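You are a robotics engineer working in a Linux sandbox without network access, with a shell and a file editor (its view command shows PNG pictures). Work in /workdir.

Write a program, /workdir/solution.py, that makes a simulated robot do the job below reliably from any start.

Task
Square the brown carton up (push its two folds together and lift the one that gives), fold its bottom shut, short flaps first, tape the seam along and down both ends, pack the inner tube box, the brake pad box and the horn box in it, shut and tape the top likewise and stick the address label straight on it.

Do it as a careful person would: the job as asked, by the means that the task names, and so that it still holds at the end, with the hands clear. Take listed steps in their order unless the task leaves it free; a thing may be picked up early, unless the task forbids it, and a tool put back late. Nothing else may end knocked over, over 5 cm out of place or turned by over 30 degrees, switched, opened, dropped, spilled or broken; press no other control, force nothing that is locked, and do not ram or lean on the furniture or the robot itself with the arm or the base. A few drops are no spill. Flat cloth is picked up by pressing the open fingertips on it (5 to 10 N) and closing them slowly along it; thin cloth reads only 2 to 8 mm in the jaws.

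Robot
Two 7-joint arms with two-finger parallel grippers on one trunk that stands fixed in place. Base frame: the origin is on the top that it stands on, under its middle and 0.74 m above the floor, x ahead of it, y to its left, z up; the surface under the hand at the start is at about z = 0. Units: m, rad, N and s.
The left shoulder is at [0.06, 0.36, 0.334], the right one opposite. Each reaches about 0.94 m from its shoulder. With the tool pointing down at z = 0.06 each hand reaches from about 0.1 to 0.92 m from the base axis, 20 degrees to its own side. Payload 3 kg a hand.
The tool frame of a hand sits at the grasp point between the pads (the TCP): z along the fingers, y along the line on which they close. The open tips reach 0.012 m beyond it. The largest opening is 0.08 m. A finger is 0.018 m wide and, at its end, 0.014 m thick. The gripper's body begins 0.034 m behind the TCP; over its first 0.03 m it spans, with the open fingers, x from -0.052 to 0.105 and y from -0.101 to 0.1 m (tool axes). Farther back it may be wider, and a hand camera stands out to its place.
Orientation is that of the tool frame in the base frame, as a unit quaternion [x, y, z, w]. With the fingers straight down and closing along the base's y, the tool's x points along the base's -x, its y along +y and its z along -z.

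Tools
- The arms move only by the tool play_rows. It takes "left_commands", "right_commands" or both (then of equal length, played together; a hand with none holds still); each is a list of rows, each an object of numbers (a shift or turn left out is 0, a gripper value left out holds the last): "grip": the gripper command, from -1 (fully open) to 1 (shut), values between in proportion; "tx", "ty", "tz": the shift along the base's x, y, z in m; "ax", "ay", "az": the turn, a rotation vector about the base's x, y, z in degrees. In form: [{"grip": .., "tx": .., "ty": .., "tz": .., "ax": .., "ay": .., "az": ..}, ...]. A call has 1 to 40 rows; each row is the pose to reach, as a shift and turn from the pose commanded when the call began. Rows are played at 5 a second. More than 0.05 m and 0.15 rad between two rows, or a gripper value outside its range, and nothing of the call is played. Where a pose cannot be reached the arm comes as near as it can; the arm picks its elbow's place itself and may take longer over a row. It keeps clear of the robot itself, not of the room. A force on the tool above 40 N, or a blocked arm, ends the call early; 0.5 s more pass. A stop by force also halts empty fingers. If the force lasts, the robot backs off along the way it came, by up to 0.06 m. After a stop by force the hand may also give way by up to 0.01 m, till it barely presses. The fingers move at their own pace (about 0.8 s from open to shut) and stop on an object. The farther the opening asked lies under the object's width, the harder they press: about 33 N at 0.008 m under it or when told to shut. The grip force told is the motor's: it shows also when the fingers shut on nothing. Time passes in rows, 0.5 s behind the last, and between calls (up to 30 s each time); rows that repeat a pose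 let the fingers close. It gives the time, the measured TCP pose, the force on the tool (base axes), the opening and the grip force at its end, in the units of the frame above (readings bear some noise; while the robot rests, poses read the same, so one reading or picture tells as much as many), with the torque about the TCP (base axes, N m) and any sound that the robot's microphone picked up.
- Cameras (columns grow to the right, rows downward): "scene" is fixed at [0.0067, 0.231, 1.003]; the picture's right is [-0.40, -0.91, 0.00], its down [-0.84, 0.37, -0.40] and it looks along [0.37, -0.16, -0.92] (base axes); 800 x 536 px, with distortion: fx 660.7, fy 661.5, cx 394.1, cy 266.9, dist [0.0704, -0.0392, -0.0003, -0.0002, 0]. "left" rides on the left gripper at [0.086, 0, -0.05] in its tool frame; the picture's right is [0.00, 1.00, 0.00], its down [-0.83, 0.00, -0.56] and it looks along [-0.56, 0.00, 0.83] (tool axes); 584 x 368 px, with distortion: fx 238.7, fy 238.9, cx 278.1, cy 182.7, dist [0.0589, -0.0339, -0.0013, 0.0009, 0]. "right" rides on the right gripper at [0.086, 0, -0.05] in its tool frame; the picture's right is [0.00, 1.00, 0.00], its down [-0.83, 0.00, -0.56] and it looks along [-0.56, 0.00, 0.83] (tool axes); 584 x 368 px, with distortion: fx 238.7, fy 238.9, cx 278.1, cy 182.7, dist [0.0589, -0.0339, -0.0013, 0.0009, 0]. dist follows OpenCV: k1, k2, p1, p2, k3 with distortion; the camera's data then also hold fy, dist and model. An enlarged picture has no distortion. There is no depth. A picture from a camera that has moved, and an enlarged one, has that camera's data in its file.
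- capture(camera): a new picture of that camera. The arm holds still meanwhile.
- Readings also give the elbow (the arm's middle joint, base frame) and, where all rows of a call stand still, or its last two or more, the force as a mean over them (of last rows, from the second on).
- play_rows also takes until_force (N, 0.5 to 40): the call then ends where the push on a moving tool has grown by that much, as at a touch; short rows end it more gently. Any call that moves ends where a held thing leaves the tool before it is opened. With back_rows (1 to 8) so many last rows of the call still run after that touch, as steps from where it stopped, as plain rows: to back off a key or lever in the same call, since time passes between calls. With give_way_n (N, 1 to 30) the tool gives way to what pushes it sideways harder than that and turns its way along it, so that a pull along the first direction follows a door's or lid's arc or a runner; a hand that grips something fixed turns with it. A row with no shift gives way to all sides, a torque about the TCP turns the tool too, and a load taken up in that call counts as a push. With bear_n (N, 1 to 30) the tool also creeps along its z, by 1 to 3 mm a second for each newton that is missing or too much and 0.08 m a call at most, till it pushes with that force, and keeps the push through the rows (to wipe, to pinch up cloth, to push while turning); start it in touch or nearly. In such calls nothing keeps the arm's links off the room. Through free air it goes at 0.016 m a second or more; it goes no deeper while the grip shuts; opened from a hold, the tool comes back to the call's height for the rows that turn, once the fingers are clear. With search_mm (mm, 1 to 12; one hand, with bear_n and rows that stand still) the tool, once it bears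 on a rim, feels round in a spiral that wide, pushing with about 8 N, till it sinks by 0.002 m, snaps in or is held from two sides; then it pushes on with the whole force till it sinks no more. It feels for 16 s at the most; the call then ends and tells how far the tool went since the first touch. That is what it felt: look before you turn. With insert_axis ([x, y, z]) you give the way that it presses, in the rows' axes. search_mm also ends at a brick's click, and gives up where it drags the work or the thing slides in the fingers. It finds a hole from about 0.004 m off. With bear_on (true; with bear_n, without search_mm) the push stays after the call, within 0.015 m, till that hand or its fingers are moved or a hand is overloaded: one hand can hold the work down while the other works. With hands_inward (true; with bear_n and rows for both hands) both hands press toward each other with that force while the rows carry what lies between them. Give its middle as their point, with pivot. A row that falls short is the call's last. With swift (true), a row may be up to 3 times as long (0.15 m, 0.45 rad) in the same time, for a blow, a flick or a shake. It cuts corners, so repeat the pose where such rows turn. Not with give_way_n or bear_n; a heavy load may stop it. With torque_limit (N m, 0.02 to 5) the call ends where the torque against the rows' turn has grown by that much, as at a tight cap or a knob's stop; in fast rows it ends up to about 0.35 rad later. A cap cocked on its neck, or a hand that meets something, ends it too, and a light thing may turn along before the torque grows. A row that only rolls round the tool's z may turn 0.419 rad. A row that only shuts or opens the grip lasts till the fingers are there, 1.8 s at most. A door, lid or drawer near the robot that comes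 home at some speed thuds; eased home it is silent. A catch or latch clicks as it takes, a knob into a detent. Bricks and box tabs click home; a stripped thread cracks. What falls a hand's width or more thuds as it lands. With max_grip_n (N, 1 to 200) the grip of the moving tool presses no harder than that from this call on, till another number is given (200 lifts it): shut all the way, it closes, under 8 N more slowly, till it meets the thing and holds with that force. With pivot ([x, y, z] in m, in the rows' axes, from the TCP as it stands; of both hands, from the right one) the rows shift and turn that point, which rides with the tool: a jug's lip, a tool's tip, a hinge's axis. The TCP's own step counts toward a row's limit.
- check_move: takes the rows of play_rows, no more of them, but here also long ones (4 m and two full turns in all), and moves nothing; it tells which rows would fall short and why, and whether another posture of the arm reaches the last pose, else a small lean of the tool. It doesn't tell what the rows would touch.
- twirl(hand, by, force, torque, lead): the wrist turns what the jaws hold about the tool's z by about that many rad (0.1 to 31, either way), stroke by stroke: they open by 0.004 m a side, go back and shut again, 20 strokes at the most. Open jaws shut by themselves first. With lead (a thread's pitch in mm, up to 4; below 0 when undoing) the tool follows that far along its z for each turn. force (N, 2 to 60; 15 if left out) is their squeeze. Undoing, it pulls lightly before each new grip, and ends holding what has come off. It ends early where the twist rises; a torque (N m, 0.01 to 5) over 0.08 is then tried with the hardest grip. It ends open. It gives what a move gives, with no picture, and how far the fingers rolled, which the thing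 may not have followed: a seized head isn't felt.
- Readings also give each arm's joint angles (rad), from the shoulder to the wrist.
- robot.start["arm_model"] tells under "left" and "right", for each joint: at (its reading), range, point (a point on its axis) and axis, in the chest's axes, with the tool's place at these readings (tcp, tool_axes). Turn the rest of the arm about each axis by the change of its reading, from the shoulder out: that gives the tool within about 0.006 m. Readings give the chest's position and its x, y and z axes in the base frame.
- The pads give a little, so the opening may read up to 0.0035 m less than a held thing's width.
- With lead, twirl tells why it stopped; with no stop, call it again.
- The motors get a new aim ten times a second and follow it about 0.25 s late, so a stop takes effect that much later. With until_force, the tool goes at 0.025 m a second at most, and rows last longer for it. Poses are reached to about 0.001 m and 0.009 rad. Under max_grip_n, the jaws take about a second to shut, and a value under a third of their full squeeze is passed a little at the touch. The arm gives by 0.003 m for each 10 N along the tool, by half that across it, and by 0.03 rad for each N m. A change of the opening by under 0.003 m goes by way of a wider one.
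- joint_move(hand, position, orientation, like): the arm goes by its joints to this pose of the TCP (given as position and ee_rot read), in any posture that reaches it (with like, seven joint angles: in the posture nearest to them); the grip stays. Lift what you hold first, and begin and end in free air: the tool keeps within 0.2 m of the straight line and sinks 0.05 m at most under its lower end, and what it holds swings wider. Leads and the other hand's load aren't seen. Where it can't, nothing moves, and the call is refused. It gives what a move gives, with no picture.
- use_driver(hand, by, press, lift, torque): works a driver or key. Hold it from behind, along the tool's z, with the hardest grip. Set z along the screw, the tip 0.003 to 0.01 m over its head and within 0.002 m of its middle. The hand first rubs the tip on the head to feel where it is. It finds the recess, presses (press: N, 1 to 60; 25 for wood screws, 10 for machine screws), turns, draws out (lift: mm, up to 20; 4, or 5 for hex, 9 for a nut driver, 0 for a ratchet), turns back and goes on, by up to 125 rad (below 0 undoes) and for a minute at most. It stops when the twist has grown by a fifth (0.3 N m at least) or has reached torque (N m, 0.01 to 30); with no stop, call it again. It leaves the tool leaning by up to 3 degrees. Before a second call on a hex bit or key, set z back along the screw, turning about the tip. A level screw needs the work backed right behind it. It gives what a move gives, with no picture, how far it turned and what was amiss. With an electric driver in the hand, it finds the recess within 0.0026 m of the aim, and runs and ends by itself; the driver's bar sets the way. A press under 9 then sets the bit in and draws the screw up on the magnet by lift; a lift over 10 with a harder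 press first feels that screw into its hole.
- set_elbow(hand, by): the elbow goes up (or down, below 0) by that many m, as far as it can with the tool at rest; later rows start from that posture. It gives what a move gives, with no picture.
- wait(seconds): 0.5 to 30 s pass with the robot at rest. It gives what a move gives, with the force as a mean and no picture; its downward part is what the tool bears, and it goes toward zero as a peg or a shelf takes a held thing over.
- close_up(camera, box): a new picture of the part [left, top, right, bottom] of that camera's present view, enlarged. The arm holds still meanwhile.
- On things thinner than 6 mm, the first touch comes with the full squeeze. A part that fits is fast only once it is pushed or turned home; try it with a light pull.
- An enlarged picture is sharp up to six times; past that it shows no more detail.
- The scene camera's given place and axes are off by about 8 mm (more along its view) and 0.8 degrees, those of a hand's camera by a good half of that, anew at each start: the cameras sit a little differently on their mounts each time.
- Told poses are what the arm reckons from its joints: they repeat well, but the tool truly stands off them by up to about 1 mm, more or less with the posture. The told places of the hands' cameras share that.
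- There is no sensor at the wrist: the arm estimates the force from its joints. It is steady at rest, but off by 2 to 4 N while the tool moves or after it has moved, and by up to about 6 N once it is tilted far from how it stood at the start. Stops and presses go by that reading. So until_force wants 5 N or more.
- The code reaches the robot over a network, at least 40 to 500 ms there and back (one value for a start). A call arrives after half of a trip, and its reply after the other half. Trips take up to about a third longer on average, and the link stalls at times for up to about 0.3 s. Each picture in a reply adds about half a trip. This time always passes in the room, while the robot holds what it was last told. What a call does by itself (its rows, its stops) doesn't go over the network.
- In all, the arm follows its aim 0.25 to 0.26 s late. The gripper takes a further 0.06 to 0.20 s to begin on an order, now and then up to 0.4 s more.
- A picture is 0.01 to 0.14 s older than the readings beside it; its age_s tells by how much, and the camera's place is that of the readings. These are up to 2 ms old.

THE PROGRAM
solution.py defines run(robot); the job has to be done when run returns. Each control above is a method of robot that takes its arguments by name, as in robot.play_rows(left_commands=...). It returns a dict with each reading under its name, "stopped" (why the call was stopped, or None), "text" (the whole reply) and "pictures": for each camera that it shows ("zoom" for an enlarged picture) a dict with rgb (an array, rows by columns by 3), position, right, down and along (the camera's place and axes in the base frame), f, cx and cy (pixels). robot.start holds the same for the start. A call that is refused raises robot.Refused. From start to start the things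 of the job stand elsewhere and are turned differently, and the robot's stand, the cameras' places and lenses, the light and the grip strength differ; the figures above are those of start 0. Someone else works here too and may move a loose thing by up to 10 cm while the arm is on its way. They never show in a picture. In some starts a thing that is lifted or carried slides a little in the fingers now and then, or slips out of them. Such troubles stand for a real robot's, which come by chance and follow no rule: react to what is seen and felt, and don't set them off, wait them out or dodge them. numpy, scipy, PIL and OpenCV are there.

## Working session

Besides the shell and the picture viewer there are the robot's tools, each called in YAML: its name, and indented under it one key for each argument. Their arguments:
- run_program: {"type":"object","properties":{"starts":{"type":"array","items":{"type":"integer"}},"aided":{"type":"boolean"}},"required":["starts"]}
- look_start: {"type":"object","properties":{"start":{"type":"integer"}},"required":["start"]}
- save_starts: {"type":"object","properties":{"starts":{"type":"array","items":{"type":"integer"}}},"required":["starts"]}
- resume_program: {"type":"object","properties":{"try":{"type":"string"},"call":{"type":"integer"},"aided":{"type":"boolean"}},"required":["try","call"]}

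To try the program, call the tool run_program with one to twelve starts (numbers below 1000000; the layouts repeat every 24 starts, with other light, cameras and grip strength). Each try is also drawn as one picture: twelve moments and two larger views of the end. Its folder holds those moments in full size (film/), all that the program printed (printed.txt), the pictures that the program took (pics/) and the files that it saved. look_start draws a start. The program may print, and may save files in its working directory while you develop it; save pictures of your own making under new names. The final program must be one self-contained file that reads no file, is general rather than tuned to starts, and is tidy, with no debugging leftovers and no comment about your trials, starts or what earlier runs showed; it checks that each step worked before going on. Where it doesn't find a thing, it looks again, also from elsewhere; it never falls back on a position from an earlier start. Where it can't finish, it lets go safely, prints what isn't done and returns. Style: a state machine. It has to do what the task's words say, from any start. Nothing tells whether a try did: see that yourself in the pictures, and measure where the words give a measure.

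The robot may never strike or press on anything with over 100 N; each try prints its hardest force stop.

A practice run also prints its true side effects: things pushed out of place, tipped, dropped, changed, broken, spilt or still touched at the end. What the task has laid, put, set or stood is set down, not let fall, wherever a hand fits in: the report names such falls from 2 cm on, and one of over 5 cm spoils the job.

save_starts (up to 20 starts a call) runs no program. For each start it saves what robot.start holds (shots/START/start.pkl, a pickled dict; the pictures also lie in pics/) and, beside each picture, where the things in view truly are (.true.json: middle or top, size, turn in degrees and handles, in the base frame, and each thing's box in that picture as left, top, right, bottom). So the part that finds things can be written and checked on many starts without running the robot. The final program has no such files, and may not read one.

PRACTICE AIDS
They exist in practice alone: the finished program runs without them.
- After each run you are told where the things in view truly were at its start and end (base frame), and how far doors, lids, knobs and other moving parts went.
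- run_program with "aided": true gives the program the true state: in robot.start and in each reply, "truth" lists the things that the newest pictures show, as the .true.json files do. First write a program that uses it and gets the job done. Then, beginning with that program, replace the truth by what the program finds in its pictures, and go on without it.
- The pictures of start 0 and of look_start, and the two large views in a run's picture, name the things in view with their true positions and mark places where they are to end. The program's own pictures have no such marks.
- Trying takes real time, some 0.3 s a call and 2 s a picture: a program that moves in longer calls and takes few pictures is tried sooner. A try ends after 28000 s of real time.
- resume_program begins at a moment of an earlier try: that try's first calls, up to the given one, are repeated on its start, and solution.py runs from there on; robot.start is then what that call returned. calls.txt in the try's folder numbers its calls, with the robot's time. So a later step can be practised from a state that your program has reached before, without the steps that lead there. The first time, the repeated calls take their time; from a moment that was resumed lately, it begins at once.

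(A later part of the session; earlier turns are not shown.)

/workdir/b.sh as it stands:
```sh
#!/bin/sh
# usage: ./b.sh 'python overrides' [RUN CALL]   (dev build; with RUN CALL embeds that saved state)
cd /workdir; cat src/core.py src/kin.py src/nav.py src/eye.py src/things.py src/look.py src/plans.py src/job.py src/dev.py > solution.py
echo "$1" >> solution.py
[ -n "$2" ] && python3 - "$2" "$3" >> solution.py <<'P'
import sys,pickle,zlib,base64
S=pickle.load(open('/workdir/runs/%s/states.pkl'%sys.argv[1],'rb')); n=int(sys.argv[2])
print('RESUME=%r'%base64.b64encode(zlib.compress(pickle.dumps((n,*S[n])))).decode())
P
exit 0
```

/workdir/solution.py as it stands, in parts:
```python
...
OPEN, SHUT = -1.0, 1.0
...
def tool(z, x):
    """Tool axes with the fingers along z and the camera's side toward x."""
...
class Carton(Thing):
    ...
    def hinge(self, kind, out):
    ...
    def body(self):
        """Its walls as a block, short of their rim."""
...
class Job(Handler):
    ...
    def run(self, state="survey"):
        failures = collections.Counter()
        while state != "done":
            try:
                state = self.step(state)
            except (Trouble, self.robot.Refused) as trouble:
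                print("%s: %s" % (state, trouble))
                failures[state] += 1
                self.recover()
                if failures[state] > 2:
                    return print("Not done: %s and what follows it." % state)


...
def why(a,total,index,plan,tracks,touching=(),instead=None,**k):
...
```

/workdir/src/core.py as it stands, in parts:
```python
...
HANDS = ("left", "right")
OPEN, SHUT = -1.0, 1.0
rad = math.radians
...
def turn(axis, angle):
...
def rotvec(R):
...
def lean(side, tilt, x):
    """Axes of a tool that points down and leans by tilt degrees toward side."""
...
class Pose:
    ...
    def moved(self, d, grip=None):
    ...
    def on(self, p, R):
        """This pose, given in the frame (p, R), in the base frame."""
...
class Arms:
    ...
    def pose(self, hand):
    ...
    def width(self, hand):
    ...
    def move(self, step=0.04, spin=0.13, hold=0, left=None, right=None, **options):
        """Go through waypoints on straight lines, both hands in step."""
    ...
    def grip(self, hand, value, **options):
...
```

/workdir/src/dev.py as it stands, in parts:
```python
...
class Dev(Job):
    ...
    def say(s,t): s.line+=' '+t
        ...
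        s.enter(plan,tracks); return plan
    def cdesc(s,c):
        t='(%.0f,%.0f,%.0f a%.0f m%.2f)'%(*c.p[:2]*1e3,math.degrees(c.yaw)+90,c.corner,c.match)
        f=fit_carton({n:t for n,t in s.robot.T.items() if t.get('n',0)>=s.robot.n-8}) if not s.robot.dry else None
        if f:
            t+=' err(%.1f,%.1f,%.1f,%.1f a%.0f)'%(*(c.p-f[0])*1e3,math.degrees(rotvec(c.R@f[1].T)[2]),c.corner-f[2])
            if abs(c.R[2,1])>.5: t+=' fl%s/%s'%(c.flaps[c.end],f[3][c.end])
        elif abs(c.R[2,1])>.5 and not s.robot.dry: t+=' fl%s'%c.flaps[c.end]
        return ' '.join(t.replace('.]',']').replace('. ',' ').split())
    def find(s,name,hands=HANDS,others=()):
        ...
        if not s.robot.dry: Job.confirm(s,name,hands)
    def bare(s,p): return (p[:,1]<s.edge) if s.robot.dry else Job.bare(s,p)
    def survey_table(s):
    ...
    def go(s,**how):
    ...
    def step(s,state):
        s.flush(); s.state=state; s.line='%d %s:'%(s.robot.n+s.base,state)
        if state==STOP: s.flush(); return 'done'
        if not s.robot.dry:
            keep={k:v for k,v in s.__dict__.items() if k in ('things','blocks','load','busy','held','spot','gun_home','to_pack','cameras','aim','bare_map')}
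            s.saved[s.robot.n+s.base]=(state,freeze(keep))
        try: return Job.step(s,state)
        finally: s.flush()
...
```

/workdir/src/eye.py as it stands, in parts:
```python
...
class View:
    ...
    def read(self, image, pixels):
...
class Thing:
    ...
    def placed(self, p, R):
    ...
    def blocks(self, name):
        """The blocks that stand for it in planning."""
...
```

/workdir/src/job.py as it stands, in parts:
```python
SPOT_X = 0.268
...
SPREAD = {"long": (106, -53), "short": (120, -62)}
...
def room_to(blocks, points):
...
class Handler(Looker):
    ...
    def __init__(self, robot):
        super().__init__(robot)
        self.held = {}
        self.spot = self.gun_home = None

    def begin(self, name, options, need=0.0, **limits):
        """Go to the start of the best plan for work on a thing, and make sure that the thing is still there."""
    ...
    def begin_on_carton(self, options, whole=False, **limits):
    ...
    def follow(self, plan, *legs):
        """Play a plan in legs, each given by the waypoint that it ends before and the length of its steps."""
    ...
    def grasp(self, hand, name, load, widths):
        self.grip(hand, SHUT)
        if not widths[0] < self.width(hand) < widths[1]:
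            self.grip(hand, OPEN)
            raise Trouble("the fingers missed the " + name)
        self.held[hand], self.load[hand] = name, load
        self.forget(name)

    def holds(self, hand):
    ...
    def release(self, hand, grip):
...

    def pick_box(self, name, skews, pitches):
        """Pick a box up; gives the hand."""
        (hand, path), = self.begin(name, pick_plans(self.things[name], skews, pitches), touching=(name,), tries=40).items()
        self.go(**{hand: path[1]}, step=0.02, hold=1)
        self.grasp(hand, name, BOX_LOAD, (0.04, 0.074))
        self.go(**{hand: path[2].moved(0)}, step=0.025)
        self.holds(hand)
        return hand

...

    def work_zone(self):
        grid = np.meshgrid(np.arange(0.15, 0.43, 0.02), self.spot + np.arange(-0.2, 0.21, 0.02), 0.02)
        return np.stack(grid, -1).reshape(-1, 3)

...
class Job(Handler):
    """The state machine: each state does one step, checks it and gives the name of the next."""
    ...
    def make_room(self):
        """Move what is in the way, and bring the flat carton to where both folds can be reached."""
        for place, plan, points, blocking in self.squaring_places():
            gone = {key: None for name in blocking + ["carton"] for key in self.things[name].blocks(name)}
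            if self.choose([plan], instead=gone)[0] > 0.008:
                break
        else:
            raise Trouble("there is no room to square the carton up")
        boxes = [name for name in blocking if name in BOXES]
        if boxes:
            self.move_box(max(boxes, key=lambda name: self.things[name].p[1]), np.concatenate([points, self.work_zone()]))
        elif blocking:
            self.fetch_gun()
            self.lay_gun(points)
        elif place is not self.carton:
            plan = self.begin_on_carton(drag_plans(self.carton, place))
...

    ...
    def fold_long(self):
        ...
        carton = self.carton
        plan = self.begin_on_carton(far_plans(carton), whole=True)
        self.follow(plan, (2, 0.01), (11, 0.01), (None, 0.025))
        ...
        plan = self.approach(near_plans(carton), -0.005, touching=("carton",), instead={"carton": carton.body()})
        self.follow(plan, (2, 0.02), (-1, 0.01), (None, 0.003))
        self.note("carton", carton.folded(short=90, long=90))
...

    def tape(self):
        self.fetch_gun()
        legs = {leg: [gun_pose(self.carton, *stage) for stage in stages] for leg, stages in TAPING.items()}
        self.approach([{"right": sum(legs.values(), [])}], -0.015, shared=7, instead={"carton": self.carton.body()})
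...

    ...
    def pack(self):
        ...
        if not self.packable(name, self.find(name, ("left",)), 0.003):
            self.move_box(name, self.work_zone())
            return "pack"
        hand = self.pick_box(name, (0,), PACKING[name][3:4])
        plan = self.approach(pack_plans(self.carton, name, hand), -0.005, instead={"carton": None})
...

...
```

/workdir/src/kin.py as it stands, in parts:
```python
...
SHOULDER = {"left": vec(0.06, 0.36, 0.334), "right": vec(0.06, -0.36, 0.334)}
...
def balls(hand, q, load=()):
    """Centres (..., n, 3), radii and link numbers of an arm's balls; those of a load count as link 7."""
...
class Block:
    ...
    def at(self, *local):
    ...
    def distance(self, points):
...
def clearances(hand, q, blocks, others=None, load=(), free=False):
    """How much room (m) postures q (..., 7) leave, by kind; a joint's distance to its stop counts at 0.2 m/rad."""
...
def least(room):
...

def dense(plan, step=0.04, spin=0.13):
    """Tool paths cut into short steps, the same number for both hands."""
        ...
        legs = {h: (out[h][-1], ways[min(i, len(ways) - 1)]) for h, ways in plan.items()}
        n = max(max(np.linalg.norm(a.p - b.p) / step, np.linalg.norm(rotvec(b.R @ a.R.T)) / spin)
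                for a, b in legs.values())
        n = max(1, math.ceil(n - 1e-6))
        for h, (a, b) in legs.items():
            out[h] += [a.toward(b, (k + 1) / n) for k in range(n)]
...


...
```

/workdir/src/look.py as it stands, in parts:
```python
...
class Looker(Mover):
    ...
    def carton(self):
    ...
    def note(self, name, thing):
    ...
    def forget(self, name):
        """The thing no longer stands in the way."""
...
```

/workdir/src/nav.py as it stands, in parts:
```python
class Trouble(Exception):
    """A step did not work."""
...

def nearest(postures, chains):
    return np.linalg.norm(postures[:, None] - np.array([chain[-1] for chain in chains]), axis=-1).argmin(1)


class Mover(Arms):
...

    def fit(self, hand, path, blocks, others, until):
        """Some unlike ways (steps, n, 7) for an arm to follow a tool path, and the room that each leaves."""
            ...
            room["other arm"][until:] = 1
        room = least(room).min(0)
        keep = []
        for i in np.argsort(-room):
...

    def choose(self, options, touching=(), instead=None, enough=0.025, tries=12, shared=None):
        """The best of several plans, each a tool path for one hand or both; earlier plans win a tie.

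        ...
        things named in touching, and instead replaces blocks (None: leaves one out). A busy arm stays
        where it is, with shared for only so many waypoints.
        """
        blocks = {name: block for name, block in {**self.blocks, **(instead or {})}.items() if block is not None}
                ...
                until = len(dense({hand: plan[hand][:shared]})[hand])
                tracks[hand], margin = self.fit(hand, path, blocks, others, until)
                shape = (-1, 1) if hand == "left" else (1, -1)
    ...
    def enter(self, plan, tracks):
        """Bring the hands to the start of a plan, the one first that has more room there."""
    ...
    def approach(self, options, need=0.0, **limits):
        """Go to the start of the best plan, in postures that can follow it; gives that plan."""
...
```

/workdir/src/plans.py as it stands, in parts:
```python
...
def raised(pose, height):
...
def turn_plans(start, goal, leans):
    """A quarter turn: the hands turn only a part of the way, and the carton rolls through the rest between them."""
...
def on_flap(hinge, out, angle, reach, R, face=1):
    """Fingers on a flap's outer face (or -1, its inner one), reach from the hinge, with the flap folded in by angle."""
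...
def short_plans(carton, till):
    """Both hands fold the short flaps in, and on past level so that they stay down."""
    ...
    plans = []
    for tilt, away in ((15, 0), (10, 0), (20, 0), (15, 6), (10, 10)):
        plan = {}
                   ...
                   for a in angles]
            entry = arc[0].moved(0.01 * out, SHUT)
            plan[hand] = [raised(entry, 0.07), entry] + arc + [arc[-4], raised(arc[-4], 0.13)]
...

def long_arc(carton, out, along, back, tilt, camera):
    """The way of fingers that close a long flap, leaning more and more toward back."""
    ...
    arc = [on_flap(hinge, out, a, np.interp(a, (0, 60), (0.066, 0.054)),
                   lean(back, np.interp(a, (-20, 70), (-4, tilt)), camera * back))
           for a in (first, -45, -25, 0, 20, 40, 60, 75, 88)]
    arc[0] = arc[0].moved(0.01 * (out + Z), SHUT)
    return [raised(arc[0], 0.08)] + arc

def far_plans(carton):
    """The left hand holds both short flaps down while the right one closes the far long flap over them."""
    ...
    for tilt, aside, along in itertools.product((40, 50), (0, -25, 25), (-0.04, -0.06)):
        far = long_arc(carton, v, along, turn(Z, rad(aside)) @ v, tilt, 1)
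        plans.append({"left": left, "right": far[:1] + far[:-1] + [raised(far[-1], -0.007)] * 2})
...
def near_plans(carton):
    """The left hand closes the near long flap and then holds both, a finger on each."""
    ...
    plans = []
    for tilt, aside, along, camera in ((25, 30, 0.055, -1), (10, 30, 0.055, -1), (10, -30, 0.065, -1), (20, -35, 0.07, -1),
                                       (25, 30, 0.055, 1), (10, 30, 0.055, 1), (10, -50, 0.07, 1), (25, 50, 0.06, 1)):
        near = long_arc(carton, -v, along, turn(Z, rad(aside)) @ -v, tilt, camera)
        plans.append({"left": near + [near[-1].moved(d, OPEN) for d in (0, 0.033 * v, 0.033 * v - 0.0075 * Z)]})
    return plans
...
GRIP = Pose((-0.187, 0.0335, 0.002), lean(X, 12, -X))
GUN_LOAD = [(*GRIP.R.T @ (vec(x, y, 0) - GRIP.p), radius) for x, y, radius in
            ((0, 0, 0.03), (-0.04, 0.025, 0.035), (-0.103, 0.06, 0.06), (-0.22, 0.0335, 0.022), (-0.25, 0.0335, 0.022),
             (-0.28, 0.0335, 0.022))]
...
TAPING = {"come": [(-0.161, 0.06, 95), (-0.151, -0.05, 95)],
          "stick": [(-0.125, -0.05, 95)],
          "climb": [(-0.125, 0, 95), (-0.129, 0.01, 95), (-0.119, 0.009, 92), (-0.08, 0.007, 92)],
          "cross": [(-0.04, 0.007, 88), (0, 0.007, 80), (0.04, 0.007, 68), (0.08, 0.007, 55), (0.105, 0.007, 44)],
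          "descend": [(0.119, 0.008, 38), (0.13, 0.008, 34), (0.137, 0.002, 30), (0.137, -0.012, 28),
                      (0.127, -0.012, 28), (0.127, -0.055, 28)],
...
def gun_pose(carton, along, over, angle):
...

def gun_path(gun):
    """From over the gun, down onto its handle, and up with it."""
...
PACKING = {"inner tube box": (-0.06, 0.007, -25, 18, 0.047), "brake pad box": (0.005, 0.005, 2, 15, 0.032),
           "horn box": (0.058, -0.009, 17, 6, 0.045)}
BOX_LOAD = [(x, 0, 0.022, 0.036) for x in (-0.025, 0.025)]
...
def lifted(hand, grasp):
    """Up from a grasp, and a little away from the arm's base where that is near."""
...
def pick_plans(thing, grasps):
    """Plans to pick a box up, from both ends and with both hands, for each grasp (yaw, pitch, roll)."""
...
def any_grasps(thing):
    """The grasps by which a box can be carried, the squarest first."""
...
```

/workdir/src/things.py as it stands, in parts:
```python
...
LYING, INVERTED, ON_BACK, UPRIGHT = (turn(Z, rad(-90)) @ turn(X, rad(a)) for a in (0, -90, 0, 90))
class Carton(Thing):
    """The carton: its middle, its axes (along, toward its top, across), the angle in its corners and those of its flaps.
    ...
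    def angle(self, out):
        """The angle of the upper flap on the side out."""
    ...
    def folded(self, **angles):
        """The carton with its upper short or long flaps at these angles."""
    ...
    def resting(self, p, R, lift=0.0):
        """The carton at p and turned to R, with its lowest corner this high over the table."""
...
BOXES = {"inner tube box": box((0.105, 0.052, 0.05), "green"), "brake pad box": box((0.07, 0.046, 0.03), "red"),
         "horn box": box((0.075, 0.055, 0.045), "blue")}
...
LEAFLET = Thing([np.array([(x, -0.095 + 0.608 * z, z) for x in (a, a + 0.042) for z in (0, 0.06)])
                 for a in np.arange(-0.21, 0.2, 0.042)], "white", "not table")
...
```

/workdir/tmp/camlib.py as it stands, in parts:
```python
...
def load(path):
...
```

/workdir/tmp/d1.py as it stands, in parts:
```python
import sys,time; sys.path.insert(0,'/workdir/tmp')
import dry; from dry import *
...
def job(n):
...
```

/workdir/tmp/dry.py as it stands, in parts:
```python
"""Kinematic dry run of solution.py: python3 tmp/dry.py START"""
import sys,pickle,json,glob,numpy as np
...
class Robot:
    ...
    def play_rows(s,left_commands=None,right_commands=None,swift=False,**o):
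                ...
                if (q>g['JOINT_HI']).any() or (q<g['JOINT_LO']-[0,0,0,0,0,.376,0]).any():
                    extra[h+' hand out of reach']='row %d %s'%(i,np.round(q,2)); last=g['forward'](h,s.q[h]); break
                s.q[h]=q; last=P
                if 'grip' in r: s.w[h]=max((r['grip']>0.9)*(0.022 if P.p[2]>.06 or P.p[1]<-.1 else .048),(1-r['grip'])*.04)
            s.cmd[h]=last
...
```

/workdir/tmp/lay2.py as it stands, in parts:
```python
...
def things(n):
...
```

```bash
cd /workdir; python3 - <<'E'
s=open('src/job.py').read()
a=s.index('    def pick_box(self'); b=s.index('    def work_zone(self')
s=s[:a]+'''    def pick_box(self, name, grasps):
        """Pick a box up; gives the hand."""
        thing = self.things[name]
        (hand, path), = self.begin(name, pick_plans(thing, grasps), touching=(name,), tries=250, enough=0.015).items()
        self.go(**{hand: path[1:]}, step=0.015, hold=1)
        self.grasp(hand, name, BOX_LOAD, (0.04, 0.076))
        self.go(**{hand: [pose.moved(0) for pose in path[1::-1]]}, step=0.02)
        self.holds(hand)
        return hand

    def packable(self, name, thing, margin):
        """Whether a box that stands like this can be picked up when its turn comes, with the open carton at the spot."""
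        instead = dict.fromkeys(list(PACKING)[:list(PACKING).index(name) + 1])
        if self.carton.end == 0:
            flaps = {kind: rest for kind, (_, rest) in SPREAD.items()}
            instead["carton"] = Carton((SPOT_X, self.spot + 0.01, 0), UPRIGHT).folded(**flaps).block()
            instead.update(self.gun_home.blocks("gun"))
        plans = pick_plans(thing, [(0, PACKING[name][3], 0)])
        return self.choose(plans, instead=instead, enough=margin + 0.001)[0] > margin

    def free_places(self, name, keep_clear):
        """Places on the bare table for a box, the nearest first."""
        model, was = BOXES[name], self.things[name]
        grid = np.stack(np.meshgrid(np.arange(0.12, 0.67, 0.025), np.arange(-0.7, 0.72, 0.025), model.p[2]), -1).reshape(-1, 3)
        for hand in HANDS:
            grid = grid[np.linalg.norm((grid - SHOULDER[hand])[:, :2], axis=1) > 0.25]
        for block in self.gun_home.blocks("gun").values():
            grid = grid[np.min([block.distance(grid + d * Y) for d in (0, 0.06, 0.12)], 0) > 0.09]
        others = [block for key, block in self.blocks.items() if key not in ("leaflet", "carton")]
        for p in sorted(grid[self.blocks["leaflet"].distance(grid) > 0.13], key=lambda p: np.linalg.norm(p - was.p)):
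            for yaw in (0, 90, 45, 135):
                place = model.placed(p, turn(Z, rad(yaw)))
                points = place.points()
                if place.block().distance(keep_clear).min() > 0.025 and room_to(others, points) > 0.045 \\
                        and self.bare((1.5 * points[::7] - 0.5 * p) * (1, 1, 0)).mean() > 0.9:
                    yield place

    def set_box_down(self, hand, keep_clear):
        """Set the held box on a free place from which it can be packed."""
        name, hold = self.held[hand], self.holding[hand]
        for place in self.free_places(name, keep_clear):
            poses = [hold.on(place.p + 0.001 * Z, turn(Z, end) @ place.R) for end in (0, math.pi)]
            room, plan, tracks = self.choose([{hand: lifted(hand, pose)[::-1] + [pose]} for pose in poses], enough=0.016)
            if room > 0.015 and self.packable(name, place, 0.018):
                self.enter(plan, tracks)
                self.move(**{hand: plan[hand][1:]}, step=0.012, hold=1)
                self.release(hand, OPEN)
                self.note(name, place)
                return self.go(**{hand: plan[hand][1::-1]}, step=0.02)
        raise Trouble("there is no free place for the " + name)

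    def move_box(self, names, keep_clear):
        """Move the one of these boxes that is the easiest to get at."""
        name = max(names, key=lambda name: self.choose(
            pick_plans(self.things[name], any_grasps(self.things[name])), (name,), enough=0.015, tries=60)[0])
        self.set_box_down(self.pick_box(name, any_grasps(self.find(name, ("left",)))), keep_clear)

'''+s[b:]
s=s.replace('''        self.held[hand], self.load[hand] = name, load
''','''        thing, pose = self.things[name], self.aim[hand]
        self.held[hand], self.load[hand] = name, load
        self.holding[hand] = Pose((pose.p - thing.p) @ thing.R, thing.R.T @ pose.R)
''')
s=s.replace("        self.held = {}\n","        self.held, self.holding = {}, {}\n")
s=s.replace("self.move_box(max(boxes, key=lambda name: self.things[name].p[1]), np.concatenate([points, self.work_zone()]))","self.move_box(boxes, np.concatenate([points, self.work_zone()]))")
s=s.replace("self.move_box(name, self.work_zone())","self.move_box([name], self.work_zone())")
s=s.replace("hand = self.pick_box(name, (0,), PACKING[name][3:4])","hand = self.pick_box(name, [(0, PACKING[name][3], 0)])")
open('src/job.py','w').write(s)
s=open('src/dev.py').read()
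s=s.replace("(p[:,1]<s.edge) if","(p[:,1]<s.edge)&(p[:,1]>s.edge-1.2) if").replace("'held','spot'","'held','holding','spot'")
s=s.replace("    def cdesc(s,c):","    def release(s,hand,grip):\n        s.say('put%s'%(s.aim[hand].p[:2]*100)); Job.release(s,hand,grip)\n    def grasp(s,hand,name,*k):\n        s.say(hand[0]+'-'+name[:4]); Job.grasp(s,hand,name,*k); s.robot.dry or s.say('w%.1f'%(1e3*s.width(hand)))\n    def cdesc(s,c):")
open('src/dev.py','w').write(s)
s=open('tmp/dry.py').read()
s=s.replace("(0.022 if P.p[2]>.06 or P.p[1]<-.1 else .048)","(0.022 if P.p[2]>.06 or s.job.state=='tape' or min(b.distance(P.p) for b in s.job.things['gun'].blocks('gun').values())<.01 else .048)")
open('tmp/dry.py','w').write(s)
E
./b.sh ''; (time python3 tmp/dry.py 0 > tmp/o0.txt 2>&1) 2>&1 | grep real & (python3 tmp/dry.py 12 > tmp/o12.txt 2>&1); wait; cat tmp/o0.txt tmp/o12.txt
```

```text
real	0m7.818s
0 survey:
10 make_room: [#100 15] l-horn
make_room: left hand out of reach
CRASH RuntimeError('no recovery') 
0 survey:
10 make_room: [#80 15] l-brak put[52. 40.]
19 make_room: [#1 15] r-inne put[ 59. -42.]
33 make_room: [#5 25]
45 square: [#2 15]
63 invert: [#2 20]
82 spread_long: [#6 11 apart 41 arms 40 |l pole 11@9/14 |r self 31@0/14]
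95 fold_short: [#4 25]
103 fold_long: [#10 21] [#0 18]
119 tape: [#0 7 |r joints 7@3/7 at gun roll 5] r-gun [#0 16] [#1 25] [#0 15] put[ 30. -44.]
152 check_tape:
159 lay_down: [#2 20]
178 stand_up: [#0 25]
191 spread_long: [#9 7 apart 5 arms 16 |l self 31@0/14 |r pole 18@8/14]
203 spread_short: [#2 22]
217 pack: [#1 15] r-inne [#0 25] put[28.  5.]
239 pack: [#0 15] l-brak [#0 25] put[27. -0.]
261 pack: [#0 15] l-horn [#0 25] put[26. -5.]
283 fold_short: [#4 -20 apart 77 arms -20 |l joints -2@1/21 |r joints -2@1/21]
fold_short: it is out of reach
CRASH RuntimeError('no recovery') 
```

```bash
cd /workdir; python3 - <<'E'
s=open('src/plans.py').read()
a=s.index('    for tilt, away in ((15, 0), (10, 0), (20, 0), (15, 6), (10, 10)):'); b=s.index('            entry = arc[0].moved(0.01 * out, SHUT)')
s=s[:a]+'''    for ends in itertools.product(((15, 0), (0, 0), (0, 15), (-12, 10), (10, 25)), ((15, 0), (10, 0), (15, 6), (10, 10))):
        plan = {}
        for hand, out in zip(HANDS, (-carton.along, carton.along)):
            arc = []
            for a in angles:
                tilt, away = (np.interp(a, (-60, 0), pair) for pair in zip(*ends))
                R = tool(-Z - math.tan(rad(tilt)) * out - math.tan(rad(away)) * carton.across, out)
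                arc.append(on_flap(carton.hinge("short", out), out, a, np.interp(a, (-20, 20, 90), (0.06, 0.054, 0.036)), R))
'''+s[b:]
open('src/plans.py','w').write(s)
E
./b.sh ''; cat > tmp/d5.py <<'E'
import sys; sys.path.insert(0,'/workdir/tmp')
from d1 import *
a=job(12); a.blocks={k:v for k,v in a.blocks.items() if k=='leaflet'}
for y in (0,.045,.09):
  c=Carton((SPOT_X,y,0),UPRIGHT).folded(long=-53,short=-62); P=short_plans(c,122); ins={'carton':c.body()}
  print(y,np.array([1e3*a.choose([p],touching=('carton',),instead=ins)[0] for p in P]).reshape(5,4).tolist().__repr__()[:0],np.array([max(-99,1e3*a.choose([p],touching=('carton',),instead=ins)[0]) for p in P]))
  room,p,tr=a.choose(P,touching=('carton',),instead=ins,tries=30); print(why(a,room,P.index(p),p,tr,('carton',),ins))
E
python3 tmp/d5.py; sed -i 's/            except (Trouble, self.robot.Refused) as trouble:/&\n                if DEBUG: _tb.print_exc()/' solution.py; echo 'DEBUG=1' >> solution.py; python3 tmp/dry.py 0 2>&1 | grep -A1 File | grep -v '^--' | head -20
```

```text
0  [-12. -19. -13. -20.   4.  -5.   1.  -6.  17.  17.  20.  25.  17.  19.  23.  25.  16.  17.  21.  25.]
#15 25
0.045  [-20. -20. -20. -20.  -7.  -7.  -7.  -7.   8.  14.  17.  17.   9.  15.  18.  19.   8.  15.  19.  25.]
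#19 25
0.09  [-99. -99. -99. -99. -21. -21. -21. -21.  -5.   0.   5.   7.  -5.   1.   5.   6.  -5.   2.   6.  16.]
#19 16
  File "solution.py", line 1821, in run
    state = self.step(state)
  File "solution.py", line 1932, in step
    try: return Job.step(s,state)
  File "solution.py", line 1815, in step
    return getattr(self, state)()
  File "solution.py", line 1633, in make_room
    self.move_box(boxes, np.concatenate([points, self.work_zone()]))
  File "solution.py", line 1541, in move_box
    self.set_box_down(self.pick_box(name, any_grasps(self.find(name, ("left",)))), keep_clear)
  File "solution.py", line 1492, in pick_box
    self.go(**{hand: [pose.moved(0) for pose in path[1::-1]]}, step=0.02)
  File "solution.py", line 1920, in go
    try: Job.go(s,**how)
  File "solution.py", line 545, in go
    self.check(self.move(**how))
  File "solution.py", line 541, in check
    raise Trouble(stop)
```

```bash
cd /workdir; sed -i "s|extra\[h+' hand out of reach'\]='row %d %s'%(i,np.round(q,2));|extra[h+' hand out of reach']=1; print('   short',h,i,np.round(s.q[h],2).tolist(),np.round(q,2).tolist());|" tmp/dry.py; ./b.sh ''; python3 tmp/dry.py 0
```

```text
0 survey:
   short left 3 [1.25, 0.2, -1.17, 2.79, 1.21, 0.37, -0.45] [3.86, 2.73, 3.86, 4.04, 3.86, 4.12, 3.08]
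10 make_room: [#100 15] l-horn
make_room: left hand out of reach
CRASH RuntimeError('no recovery') 
```

```bash
cd /workdir; python3 - <<'E'
s=open('src/nav.py').read()
s=s.replace('''        room = least(room).min(0)
        keep = []''','''        strides = np.array([max(0.2, stride(a, b)) for a, b in zip(path[:1] + path, path)])
        room["pace"] = 0.08 * (0.75 - np.abs(np.diff(track, axis=0, prepend=track[:1])).max(-1) / strides[:, None])
        room = least(room).min(0)
        keep = []''')
open('src/nav.py','w').write(s)
s=open('src/kin.py').read()
s=s.replace('''def dense(plan, step=0.04, spin=0.13):''','''def stride(a, b, step=0.04, spin=0.13):
    """How many steps lie between two poses."""
    return max(np.linalg.norm(a.p - b.p) / step, np.linalg.norm(rotvec(b.R @ a.R.T)) / spin)


def dense(plan, step=0.04, spin=0.13):''')
s=s.replace('''        n = max(max(np.linalg.norm(a.p - b.p) / step, np.linalg.norm(rotvec(b.R @ a.R.T)) / spin)
                for a, b in legs.values())
        n = max(1, math.ceil(n - 1e-6))
''','''        n = max(1, math.ceil(max(stride(a, b, step, spin) for a, b in legs.values()) - 1e-6))
''')
open('src/kin.py','w').write(s)
s=open('src/plans.py').read()
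s=s.replace("itertools.product(((15, 0), (0, 0), (0, 15), (-12, 10), (10, 25)), ((15, 0), (10, 0), (15, 6), (10, 10)))","itertools.product(((15, 0), (0, 15), (10, 25)), ((15, 0), (15, 6), (10, 10)))")
open('src/plans.py','w').write(s)
E
cat > tmp/all.sh <<'E'
#!/bin/sh
# dry-run the given starts, two at a time
cd /workdir; for n in "$@"; do echo $n; done | OMP_NUM_THREADS=1 OPENBLAS_NUM_THREADS=1 xargs -P2 -I{} sh -c 'python3 tmp/dry.py {} > tmp/o{}.txt 2>&1'
E
chmod +x tmp/all.sh; ./b.sh ''; time tmp/all.sh 0 12; cat tmp/o0.txt; tail -n 12 tmp/o12.txt
```

```text
0 survey:
14 make_room: [#100 15] l-horn put[42. 43.]
28 make_room: [#5 15] r-inne put[ 59. -40.]
45 make_room: [#0 12 |r joints 12@3/7 at gun roll 5] r-gun [#0 15] put[ 35. -42.]
59 make_room: [#0 25]
70 square: [#5 15]
85 invert: [#7 19]
104 spread_long: [#6 11 apart 41 arms 44 |l pole 11@9/14 |r self 29@0/14]
115 fold_short: [#2 25]
123 fold_long: [#10 21] [#0 18]
141 tape: [#0 15 |r joints 27@3/7 at gun roll 5] r-gun [#0 16] [#1 25] [#3 15] put[ 30. -36.]
175 check_tape:
180 lay_down: [#2 20]
198 stand_up: [#0 25]
209 spread_long: [#9 7 apart 5 arms 16 |l self 46@9/14 |r pole 18@8/14]
220 spread_short: [#2 22]
228 pack: [#1 15] r-inne [#0 25] put[28.  5.]
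245 pack: [#2 15] l-brak [#0 25] put[27. -0.]
263 pack: [#0 15] l-horn [#0 25] put[26. -5.]
280 fold_short: [#8 15 apart 77 arms 60 |l joints 16@5/21 |r joints 15@6/21]
288 fold_long: [#10 14 apart 48 arms 14 |l pole 43@1/21 |r self 29@7/21] [#4 8 |l joints 8@12/14]
307 tape: [#0 14 |r other arm 14@2/7 at gun roll 5] r-gun [no plan]
tape: it is out of reach
CRASH RuntimeError('no recovery') 
157 lay_down: [#2 20]
175 stand_up: [#0 25]
184 spread_long: [#9 7 apart 5 arms 16 |l self 46@9/14 |r pole 18@8/14]
194 spread_short: [#2 22]
202 pack: [#1 15] r-inne [#0 25] put[28.  5.]
218 pack: [#2 15] l-brak [#0 25] put[27. -0.]
239 pack: [#0 15] l-horn [#0 25] put[26. -5.]
256 fold_short: [#8 15 apart 77 arms 60 |l joints 16@5/21 |r joints 15@6/21]
264 fold_long: [#10 14 apart 48 arms 14 |l pole 43@1/21 |r self 29@7/21] [#4 8 |l joints 8@12/14]
281 tape: [#0 12 |r joints 12@3/7 at gun roll 5] r-gun [no plan]
tape: it is out of reach
CRASH RuntimeError('no recovery') 
real	0m53.003s
user	1m36.344s
sys	0m0.670s
```

```bash
cd /workdir; python3 - <<'E'
s=open('src/nav.py').read()
s=s.replace("def fit(self, hand, path, blocks, others, until):","def fit(self, hand, path, blocks, others, until, later):")
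s=s.replace('''        strides = np.array(''','''        if later is not None:
            room["later"] = np.tile(clearances(hand, track[-1], {}, later)["other arm"], (len(path), 1))
        strides = np.array(''')
s=s.replace("enough=0.025, tries=12, shared=None):","enough=0.025, tries=12, shared=None, later={}):")
s=s.replace('''        where it is, with shared for only so many waypoints.
''','''        where it is, with shared for only so many waypoints. later gives, for a hand, the balls of the
        other arm's next work, which it has to end clear of.
''')
s=s.replace("self.fit(hand, path, blocks, others, until)","self.fit(hand, path, blocks, others, until, later.get(hand))")
s=s.replace('''def nearest(postures''','''def swept(hand, track, load=()):
    centres, radii, _ = balls(hand, track, load)
    return centres.reshape(-1, 3), np.tile(radii, len(track))


def nearest(postures''')
open('src/nav.py','w').write(s)
s=open('src/job.py').read()
a=s.index('        plan = self.begin_on_carton(far_plans(carton), whole=True)'); b=s.index('        self.follow(plan, (2, 0.02), (-1, 0.01), (None, 0.003))')
s=s[:a]+'''        limits = dict(touching=("carton",), instead={"carton": carton.body()})
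        taping = self.choose([{"right": sum(tape_legs(carton).values(), [])}], shared=0, **limits)[2]
        if not taping:
            raise Trouble("the gun would not reach the seam")
        later = {"left": swept("right", taping["right"][:12], GUN_LOAD)}
        near = self.choose(near_plans(carton), later=later, **limits)[2]
        if not near:
            raise Trouble("the near flap is out of reach")
        plan = self.begin_on_carton(far_plans(carton), whole=True, later={"right": swept("left", near["left"])})
        self.follow(plan, (2, 0.01), (11, 0.01), (None, 0.025))
        self.busy = {"right"}
        plan = self.approach(near_plans(carton), -0.005, later=later, **limits)
'''+s[b:]
s=s.replace("legs = {leg: [gun_pose(self.carton, *stage) for stage in stages] for leg, stages in TAPING.items()}","legs = tape_legs(self.carton)")
open('src/job.py','w').write(s)
s=open('src/plans.py').read()
s=s.replace('''def gun_path(gun):''','''def tape_legs(carton):
    return {leg: [gun_pose(carton, *stage) for stage in stages] for leg, stages in TAPING.items()}


def gun_path(gun):''')
open('src/plans.py','w').write(s)
E
grep -n "until" src/nav.py; cat > tmp/d5.py <<'E'
import sys; sys.path.insert(0,'/workdir/tmp')
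from d1 import *
a=job(12); a.blocks={k:v for k,v in a.blocks.items() if k=='leaflet'}
for x,y in itertools.product((.256,.268,.28),(-.02,0,.045,.09)):
  c=Carton((x,y,0),UPRIGHT).folded(long=-53,short=60); lim=dict(touching=('carton',),instead={'carton':c.body()})
  a.load['right']=GUN_LOAD; P=[{"right": sum(tape_legs(c).values(), [])}]; r,p,t=a.choose(P,shared=1,**lim); s='%.3f %.3f tape %.0f'%(x,y,r*1e3); a.load['right']=[]
  if t:
    later={"left": swept("right", t["right"][:12], GUN_LOAD)}; P=near_plans(c); r,p,t=a.choose(P,later=later,**lim); s+=' near '+why(a,r,P.index(p),p,t,**lim)
    P=far_plans(c); r,p,t=a.choose(P,later={"right": swept("left", t["left"])},**lim); s+=' far '+(why(a,r,P.index(p),p,t,**lim) if p else '-')
  print(s)
print(len(dense({'right':sum(tape_legs(c).values(), [])[:7]})['right']))
E
./b.sh ''; python3 tmp/d5.py
```

```text
42:    def fit(self, hand, path, blocks, others, until, later):
51:            room["other arm"][until:] = 1
83:                until = len(dense({hand: plan[hand][:shared]})[hand])
84:                tracks[hand], margin = self.fit(hand, path, blocks, others, until, later.get(hand))
0.256 -0.020 tape 25 near #0 14 |l pole 19@2/14 far #10 21
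0.256 0.000 tape 25 near #0 7 |l pole 7@2/14 far #10 21
0.256 0.045 tape 25 near #0 -4 |l pole -3@2/14 far #10 24
0.256 0.090 tape 25 near #0 14 |l joints 23@2/14 far #10 24
0.268 -0.020 tape 25 near #0 0 |l pole 3@2/14 far #10 20
0.268 0.000 tape 25 near #0 14 |l pole 18@2/14 far #10 21
0.268 0.045 tape 25 near #0 14 |l pole 15@2/14 far #10 21
0.268 0.090 tape 25 near #5 -5 |l pole -3@2/14 far #10 21
0.280 -0.020 tape 25 near #0 14 |l pole 17@2/14 far #10 17
0.280 0.000 tape 25 near #0 14 |l pole 14@2/14 far #10 20
0.280 0.045 tape 25 near #0 14 |l pole 25@2/14 far #10 21
0.280 0.090 tape 25 near #1 -5 |l joints 24@2/14 far #11 4 apart 57 arms 7 |l joints 20@3/21 |r self 29@7/21
10
```

```bash
cd /workdir; cat > tmp/d5.py <<'E'
import sys; sys.path.insert(0,'/workdir/tmp')
from d1 import *
a=job(12); a.blocks={k:v for k,v in a.blocks.items() if k=='leaflet'}
def arc(carton, out, along, back, tilts, camera):
    hinge = carton.hinge("long", out) + along * carton.along
    first = np.clip(carton.angle(out) - 20, -85, -50)
    arc = [on_flap(hinge, out, a, np.interp(a, (0, 60), (0.066, 0.054)),lean(back, np.interp(a, (-20, 70), tilts), camera * back)) for a in (first, -45, -25, 0, 20, 40, 60, 75, 88)]
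    arc[0] = arc[0].moved(0.01 * (out + Z), SHUT)
    return [raised(arc[0], 0.06)] + arc
opts=list(itertools.product((30,50,70,-30,-50,-70),(1,-1),((-4,10),(-4,25),(-15,10),(-15,25),(8,20)),(.055,.075)))
M=[]
for x,y in itertools.product((.256,.28),(-.01,.045,.1)):
  c=Carton((x,y,0),UPRIGHT).folded(long=-53,short=60); lim=dict(touching=('carton',),instead={'carton':c.body()}); v=c.across
  a.load['right']=GUN_LOAD; P=[{"right": sum(tape_legs(c).values(), [])}]; r,p,t=a.choose(P,shared=1,**lim); a.load['right']=[]
  later={"left": swept("right", t["right"][:10], GUN_LOAD)}; row=[]
  for aside,cam,tilts,along in opts:
    near=arc(c,-v,along,turn(Z,rad(aside))@-v,tilts,cam)
    row.append(1e3*a.choose([{"left": near + [near[-1].moved(d, OPEN) for d in (0, 0.033 * v, 0.033 * v - 0.0075 * Z)]}],later=later,enough=.04,**lim)[0])
  M.append(row)
M=np.maximum(np.array(M).T,-99)
for i in np.argsort(-M.min(1))[:14]: print(opts[i],M[i])
print(M.max(0))
E
python3 tmp/d5.py
```

```text
(-30, 1, (-15, 25), 0.075) [ 8. 11. 12. 12. 16.  6.]
(-50, -1, (-15, 10), 0.055) [5. 5. 5. 5. 5. 5.]
(-30, -1, (-15, 25), 0.055) [10. 10.  7. 10. 10.  4.]
(-50, -1, (-15, 25), 0.075) [5. 5. 3. 5. 5. 3.]
(-30, -1, (-15, 25), 0.075) [16. 20. 10. 12. 25.  2.]
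(-30, 1, (-15, 25), 0.055) [2. 2. 2. 2. 2. 2.]
(-30, -1, (-4, 25), 0.075) [3. 5. 0. 8. 7. 2.]
(-50, 1, (-15, 25), 0.055) [ 6.  6. -2.  6.  6.  6.]
(-50, -1, (-15, 10), 0.075) [22. 17. 20. 25. 25. -3.]
(-50, -1, (-4, 10), 0.075) [ 4.  7.  1. 19. 18. -3.]
(-30, -1, (-4, 10), 0.075) [ 9.  7.  0. 22. 21. -4.]
(-30, -1, (-15, 10), 0.075) [16.  7. 24. 12. 36. -4.]
(-50, -1, (-4, 10), 0.055) [-4. -3. -2.  5.  5.  5.]
(-30, -1, (-4, 10), 0.055) [ 2.  8.  3. 10. 16. -4.]
[33. 20. 24. 40. 39. 11.]
```

```bash
cd /workdir; python3 - <<'E'
s=open('src/plans.py').read()
s=s.replace("def long_arc(carton, out, along, back, tilt, camera):","def long_arc(carton, out, along, back, tilts, camera):")
s=s.replace("lean(back, np.interp(a, (-20, 70), (-4, tilt)), camera * back))","lean(back, np.interp(a, (-20, 70), tilts), camera * back))")
s=s.replace("return [raised(arc[0], 0.08)] + arc","return [raised(arc[0], 0.06)] + arc")
s=s.replace("turn(Z, rad(aside)) @ v, tilt, 1)","turn(Z, rad(aside)) @ v, (-4, tilt), 1)")
a=s.index("    for tilt, aside, along, camera in ((25, 30, 0.055, -1)"); b=s.index("        plans.append({\"left\": near +")
s=s[:a]+'''    for camera, along, aside, tilts in itertools.product((-1, 1), (0.075, 0.055), (-50, -30, 30),
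                                                         ((-15, 10), (-15, 25), (-4, 25))):
        near = long_arc(carton, -v, along, turn(Z, rad(aside)) @ -v, tilts, camera)
'''+s[b:]
open('src/plans.py','w').write(s)
s=open('src/job.py').read()
s=s.replace('''shared=0, **limits)[2]''','''shared=1, **limits)[2]''').replace('taping["right"][:12]','taping["right"][:10]')
s=s.replace('''limits = dict(touching=("carton",), instead={"carton": carton.body()})''','''limits = dict(touching=("carton",), instead={"carton": carton.body()}, tries=36, enough=0.02)''')
open('src/job.py','w').write(s)
E
./b.sh ''; time tmp/all.sh 0 12 1 2 4 5 6 10 11 17; cat > tmp/sm.py <<'E'
import sys,re
# print only the weak or failing lines of dry runs
for n in sys.argv[2:]:
    L=open('/workdir/tmp/o%s.txt'%n).read().splitlines(); print('==',n,'moves',re.findall(r'([lr]-\w+)',' '.join(l for l in L if 'make_room' in l)),'| end:',L[-1][:60])
    for l in L:
        bad=[m for m in re.findall(r'\[#\d+ (-?\d+)([^\]]*)\]',l) if int(m[0])<int(sys.argv[1])]
        if bad: print('   ',l.split(':')[0],'; '.join(a+b for a,b in bad))
        elif not re.match(r'\d+ \w+:',l) and 'CRASH' not in l and 'guessed' not in l: print('   ',l[:150])
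E
python3 tmp/sm.py 7 0 12 1 2 4 5 6 10 11 17
```

```text
== 0 moves ['l-horn', 'r-inne', 'r-gun'] | end: 362 finish:
    123 fold_long -4 apart 57 arms -2 |l pole 49@3/21 |r self 31@7/21
    339 label 2 |l pole 2@3/13
== 12 moves ['l-brak', 'r-inne'] | end: 346 finish:
    103 fold_long -4 apart 57 arms -2 |l pole 49@3/21 |r self 31@7/21
    121 tape 1 |r joints 1@3/7 at gun roll 5
== 1 moves ['l-brak', 'l-inne'] | end: CRASH RuntimeError('no recovery') 
    98 fold_long -4 apart 57 arms -2 |l pole 49@3/21 |r self 31@7/21
    tape: it is out of reach
== 2 moves ['r-horn', 'r-inne'] | end: CRASH RuntimeError('no recovery') 
    66 invert -8 apart 190 arms 129 |l joints -8@3/24 |r joints 39@3/24
    invert: it is out of reach
== 4 moves ['r-horn', 'r-inne'] | end: 346 finish:
    105 fold_long -4 apart 57 arms -2 |l pole 49@3/21 |r self 31@7/21
== 5 moves ['r-inne', 'r-brak'] | end: CRASH RuntimeError('no recovery') 
    make_room: it is out of reach
== 6 moves ['r-horn', 'r-inne', 'r-gun'] | end: CRASH RuntimeError('no recovery') 
    make_room: it is out of reach
== 10 moves ['l-horn', 'r-gun'] | end: CRASH RuntimeError('no recovery') 
    38 make_room 5 apart 166 arms 35 |l joints 17@0/12 |r self 57@0/12 at leaflet 2
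    96 fold_long -4 apart 57 arms 12 |l joints 32@3/21 |r self 27@7/21
    162 stand_up -20 |r leaflet 30@2/25 at leaflet -7
    stand_up: it is out of reach
== 11 moves ['l-horn', 'r-inne'] | end: CRASH RuntimeError('no recovery') 
    36 make_room -14 apart 166 arms -11 |l joints 12@0/14 |r self 28@10/14 at leaflet -5
    make_room: it is out of reach
== 17 moves ['r-gun'] | end: 341 finish:
    90 fold_long -4 apart 57 arms -2 |l joints 17@3/21 |r self 31@7/21
    254 fold_short 5 apart 77 arms 24 |l joints 5@7/21 |r self 42@2/21
    319 label 0 apart 13 arms 19 |l joints 0@17/18 |r self 26@0/18
real	3m28.126s
user	6m17.566s
sys	0m2.869s
```

```bash
cd /workdir; cat > tmp/d6.py <<'E'
import sys; sys.path.insert(0,'/workdir/tmp')
from d1 import *
for n in (0,1,2,3,4,5,6,7,8,9,10,11,12,17,21,22,23):
  a=job(n); G=a.gun_home; s='%2d grip(%.2f,%.2f) yaw %3.0f '%(n,*G.at(-.187,.0335,0)[:2],math.degrees(G.yaw))
  def room(hand,gr,load):
    a.load[hand]=load; p=gr.on(G.p,G.R); P={hand:[p.moved(-.06*p.R[:,2],OPEN),p.moved(0,OPEN),p.moved(.03*Z),p.moved(.08*Z+.04*X)]}
    r=a.choose([P],touching=G.solids,instead=dict.fromkeys(G.solids))[0]; a.load[hand]=[]; return max(-99,r*1e3)
  s+='R %4.0f loaded %4.0f'%(room('right',GRIP,[]),room('right',GRIP,GUN_LOAD))
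  for hand in HANDS: s+=' |%s'%hand[0]+str(np.array([room(hand,Pose(GRIP.p,lean(X,t,c*X)),[]) for c in (-1,1) for t in (0,12,25)]))
  print(s)
E
python3 tmp/d6.py; tail -n 3 tmp/o1.txt tmp/o5.txt tmp/o6.txt
```

```text
 0 grip(0.29,-0.36) yaw  -1 R   11 loaded   10 |l[17. 25. 25. 20. 25. 25.] |r[-99.  11.  25. -99. -99.  18.]
 1 grip(0.26,-0.34) yaw -20 R  -99 loaded  -99 |l[  9.  25. -99.   4.  25. -99.] |r[-99. -99.  24. -99. -99.   9.]
 2 grip(0.32,-0.34) yaw   2 R   25 loaded   25 |l[25. 25. 25. 25. 25. 25.] |r[  1.  25.  25. -99.   5.  25.]
 3 grip(0.28,-0.39) yaw  15 R    5 loaded    5 |l[-8. 25. 25. -6. 25. 25.] |r[-99.   5.  25. -99.   6.  10.]
 4 grip(0.30,-0.48) yaw -17 R   25 loaded   25 |l[-99 -99 -99 -99 -99 -99] |r[  7.  25.  25. -99.   9.  25.]
 5 grip(0.20,-0.23) yaw  -8 R  -99 loaded  -99 |l[ 4. 16. 16.  4. 16. 16.] |r[-99. -99.   5. -99. -99.   4.]
 6 grip(0.31,-0.33) yaw   3 R   11 loaded   11 |l[16. 11.  8. 16. 11.  8.] |r[-99.  11.   8. -99.   2.   8.]
 7 grip(0.28,-0.42) yaw   4 R   14 loaded   14 |l[-99 -99 -99 -99 -99 -99] |r[-99.  14.  25. -99.  14.  17.]
 8 grip(0.30,-0.38) yaw -21 R   20 loaded   20 |l[ 17. -99. -99.  14. -99. -99.] |r[-99.  20.  25. -99.  -4.  24.]
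 9 grip(0.34,-0.40) yaw   0 R   25 loaded   25 |l[-99 -99 -99 -99 -99 -99] |r[ 16.  25.  25. -99.  21.  25.]
10 grip(0.33,-0.20) yaw   1 R   25 loaded   25 |l[25. 25. 25. 25. 25. 25.] |r[25. 25. 25.  7. 25. 25.]
11 grip(0.20,-0.18) yaw -17 R  -99 loaded  -99 |l[25. 25. 25. 25. 25. 25.] |r[-99. -99.  13. -99. -99.  12.]
12 grip(0.30,-0.44) yaw  28 R   18 loaded   18 |l[-99 -99 -99 -99 -99 -99] |r[-99.  18.  25. -99.  19.  25.]
17 grip(0.29,-0.18) yaw -19 R   25 loaded   25 |l[25. 25. 25. 25. 25. 25.] |r[22. 25. 25. 21. 25. 25.]
21 grip(0.29,-0.43) yaw  14 R   21 loaded   21 |l[-99 -99 -99 -99 -99 -99] |r[-99.  21.  25. -99.  20.  25.]
22 grip(0.29,-0.39) yaw -23 R   13 loaded   13 |l[  1. -99. -99.   3. -99. -99.] |r[-99.  13.  25. -99. -23.  18.]
23 grip(0.23,-0.18) yaw -13 R   13 loaded   13 |l[25. 25. 25. 25. 25. 25.] |r[-99.  13.  25. -99.  12.  25.]
==> tmp/o1.txt <==
117 tape: [no plan]
tape: it is out of reach
CRASH RuntimeError('no recovery') 

==> tmp/o5.txt <==
46 make_room: [no plan]
make_room: it is out of reach
CRASH RuntimeError('no recovery') 

==> tmp/o6.txt <==
44 make_room: [#0 11 |r joints 20@3/7 at carton 4] r-gun [no plan]
make_room: it is out of reach
CRASH RuntimeError('no recovery') 
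```

```bash
cd /workdir; cat > tmp/d6.py <<'E'
import sys; sys.path.insert(0,'/workdir/tmp')
from d1 import *
for n in (1,3,5,6,11,23):
  a=job(n); H=a.gun_home; a.load['right']=GUN_LOAD; a.forget('gun'); a.note('carton',Carton((SPOT_X,a.spot,0),UPRIGHT).folded(long=90,short=90)); print(n,a.spot)
  mid=H.at(-.1415,.0505,0)
  for yaw in (0,15,-15):
    out=[]
    for dx,dy in ((0,0),(.02,0),(.035,0),(.025,.025),(.025,-.025),(0,.035)):
      R=turn(Z,rad(yaw)); G=H.placed(mid+R@(H.p-mid)+(dx,dy,0),R@H.R)
      out.append(max(-99,1e3*a.choose([{'right':[p.moved(0) for p in gun_path(G)[::-1]]}])[0]))
    print('  ',yaw,np.array(out))
E
python3 tmp/d6.py
```

```text
1 0.0
   0 [-6.  7. 18. 12. 13. -3.]
   15 [-10.   8.  20.  13.  16.  -7.]
   -15 [-6.  6. 15. 10. 11. -5.]
3 0.0
   0 [ 6. 18. 25. 19. 23.  3.]
   15 [ 7. 19. 25. 20. 25.  3.]
   -15 [ 0. 15. 24. 17. 21. -6.]
5 0.03949781892507628
   0 [-99.  -6.   1.   5. -11.  -3.]
   15 [-18.  -4.   3.   6. -12.  -2.]
   -15 [-99.  -9.  -1.   3. -14.  -7.]
6 0.0
   0 [25. 25. 25. 25. 25. 25.]
   15 [25. 25. 25. 25. 25. 24.]
   -15 [25. 25. 25. 25. 25. 25.]
11 0.08604573171351296
   0 [-4.  6. 10. 16. -1. 11.]
   15 [-2.  8. 11. 17.  1. 14.]
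   -15 [-7.  3. 10. 15. -4.  9.]
23 0.08867098187129685
   0 [12. 20. 25. 23. 15. 20.]
   15 [14. 21. 25. 24. 19. 19.]
   -15 [11. 19. 25. 23. 12. 20.]
```

```bash
cd /workdir; cat > tmp/d7.py <<'E'
import sys; sys.path.insert(0,'/workdir/tmp')
from d1 import *
a=job(12); a.blocks={k:v for k,v in a.blocks.items() if k=='leaflet'}
ys=np.arange(-.2,.21,.04); print(ys*100)
for x in (.30,.315,.33,.345):
 for spot in (0,.09):
  out=[]
  for y in ys:
    c=Carton((x,y,0),LYING,87); P=turn_plans(c,c.resting((SPOT_X,spot,0),INVERTED),(0,10,-10,20))
    out.append(max(-99,1e3*a.choose(P,touching=('carton',),tries=20,enough=.02)[0]))
  print(x,spot,np.array(out))
E
python3 tmp/d7.py; cat > tmp/d8.py <<'E'
import sys; sys.path.insert(0,'/workdir/tmp')
from d1 import *
import lay2
for n in range(24):
  T=lay2.things(n)
  if 'carton leaflet' in T:
    q=T['carton leaflet']; L=LEAFLET.placed((*q['centre'][:2],0),turn(Z,rad(q['yaw']))); e=[L.at(s,-.095,0) for s in (-.21,.21)]; print(n,np.array(e)[:,:2].ravel()*100,end=' ')
E
python3 tmp/d8.py
```

```text
[-20. -16. -12.  -8.  -4.   0.   4.   8.  12.  16.  20.]
0.3 0 [20. 20. 20. 20. 20. 20. 20. 20. 19. 20. 20.]
0.3 0.09 [20. 20. 20. 20. 20. 20. 20. 20. 19. 20. 20.]
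0.315 0 [20. 20. 20. 20. 20. 20. 20. 20. 20. 20. 20.]
0.315 0.09 [20. 20. 20. 20. 20. 20. 20. 20. 20. 20. 20.]
0.33 0 [20. 20. 20. 20. 20. 20. 20. 20. 20. 20. 20.]
0.33 0.09 [20. 20. 20. 20. 20. 20. 20. 20. 20. 20. 20.]
0.345 0 [20. 20. 20. 20. 20. 20. 20. 20. 20. 20. 20.]
0.345 0.09 [20. 20. 20. 20. 20. 20. 20. 20. 20. 20. 20.]
0 [ 54.  17.  52. -25.] 1 [ 50.   6.  52. -36.] 2 [ 54.  12.  54. -30.] 3 [ 51.   4.  52. -38.] 4 [ 55.   2.  54. -40.] 5 [ 48.  15.  48. -27.] 6 [ 54.   9.  54. -33.] 7 [ 51.   9.  55. -32.] 8 [ 53.  16.  54. -26.] 9 [ 49.  16.  50. -26.] 10 [53. 34. 49. -8.] 11 [ 53.  25.  45. -16.] 12 [ 54.  13.  54. -29.] 13 [ 54.  14.  54. -28.] 14 [ 54.  24.  54. -18.] 15 [ 54.  15.  52. -27.] 16 [ 52.  14.  55. -28.] 17 [53. 34. 54. -8.] 18 [ 54.  26.  52. -16.] 19 [ 53.  13.  52. -29.] 20 [53. 36. 47. -6.] 21 [ 53.  14.  53. -28.] 22 [ 55.  15.  55. -27.] 23 [51. 34. 50. -8.] 
```

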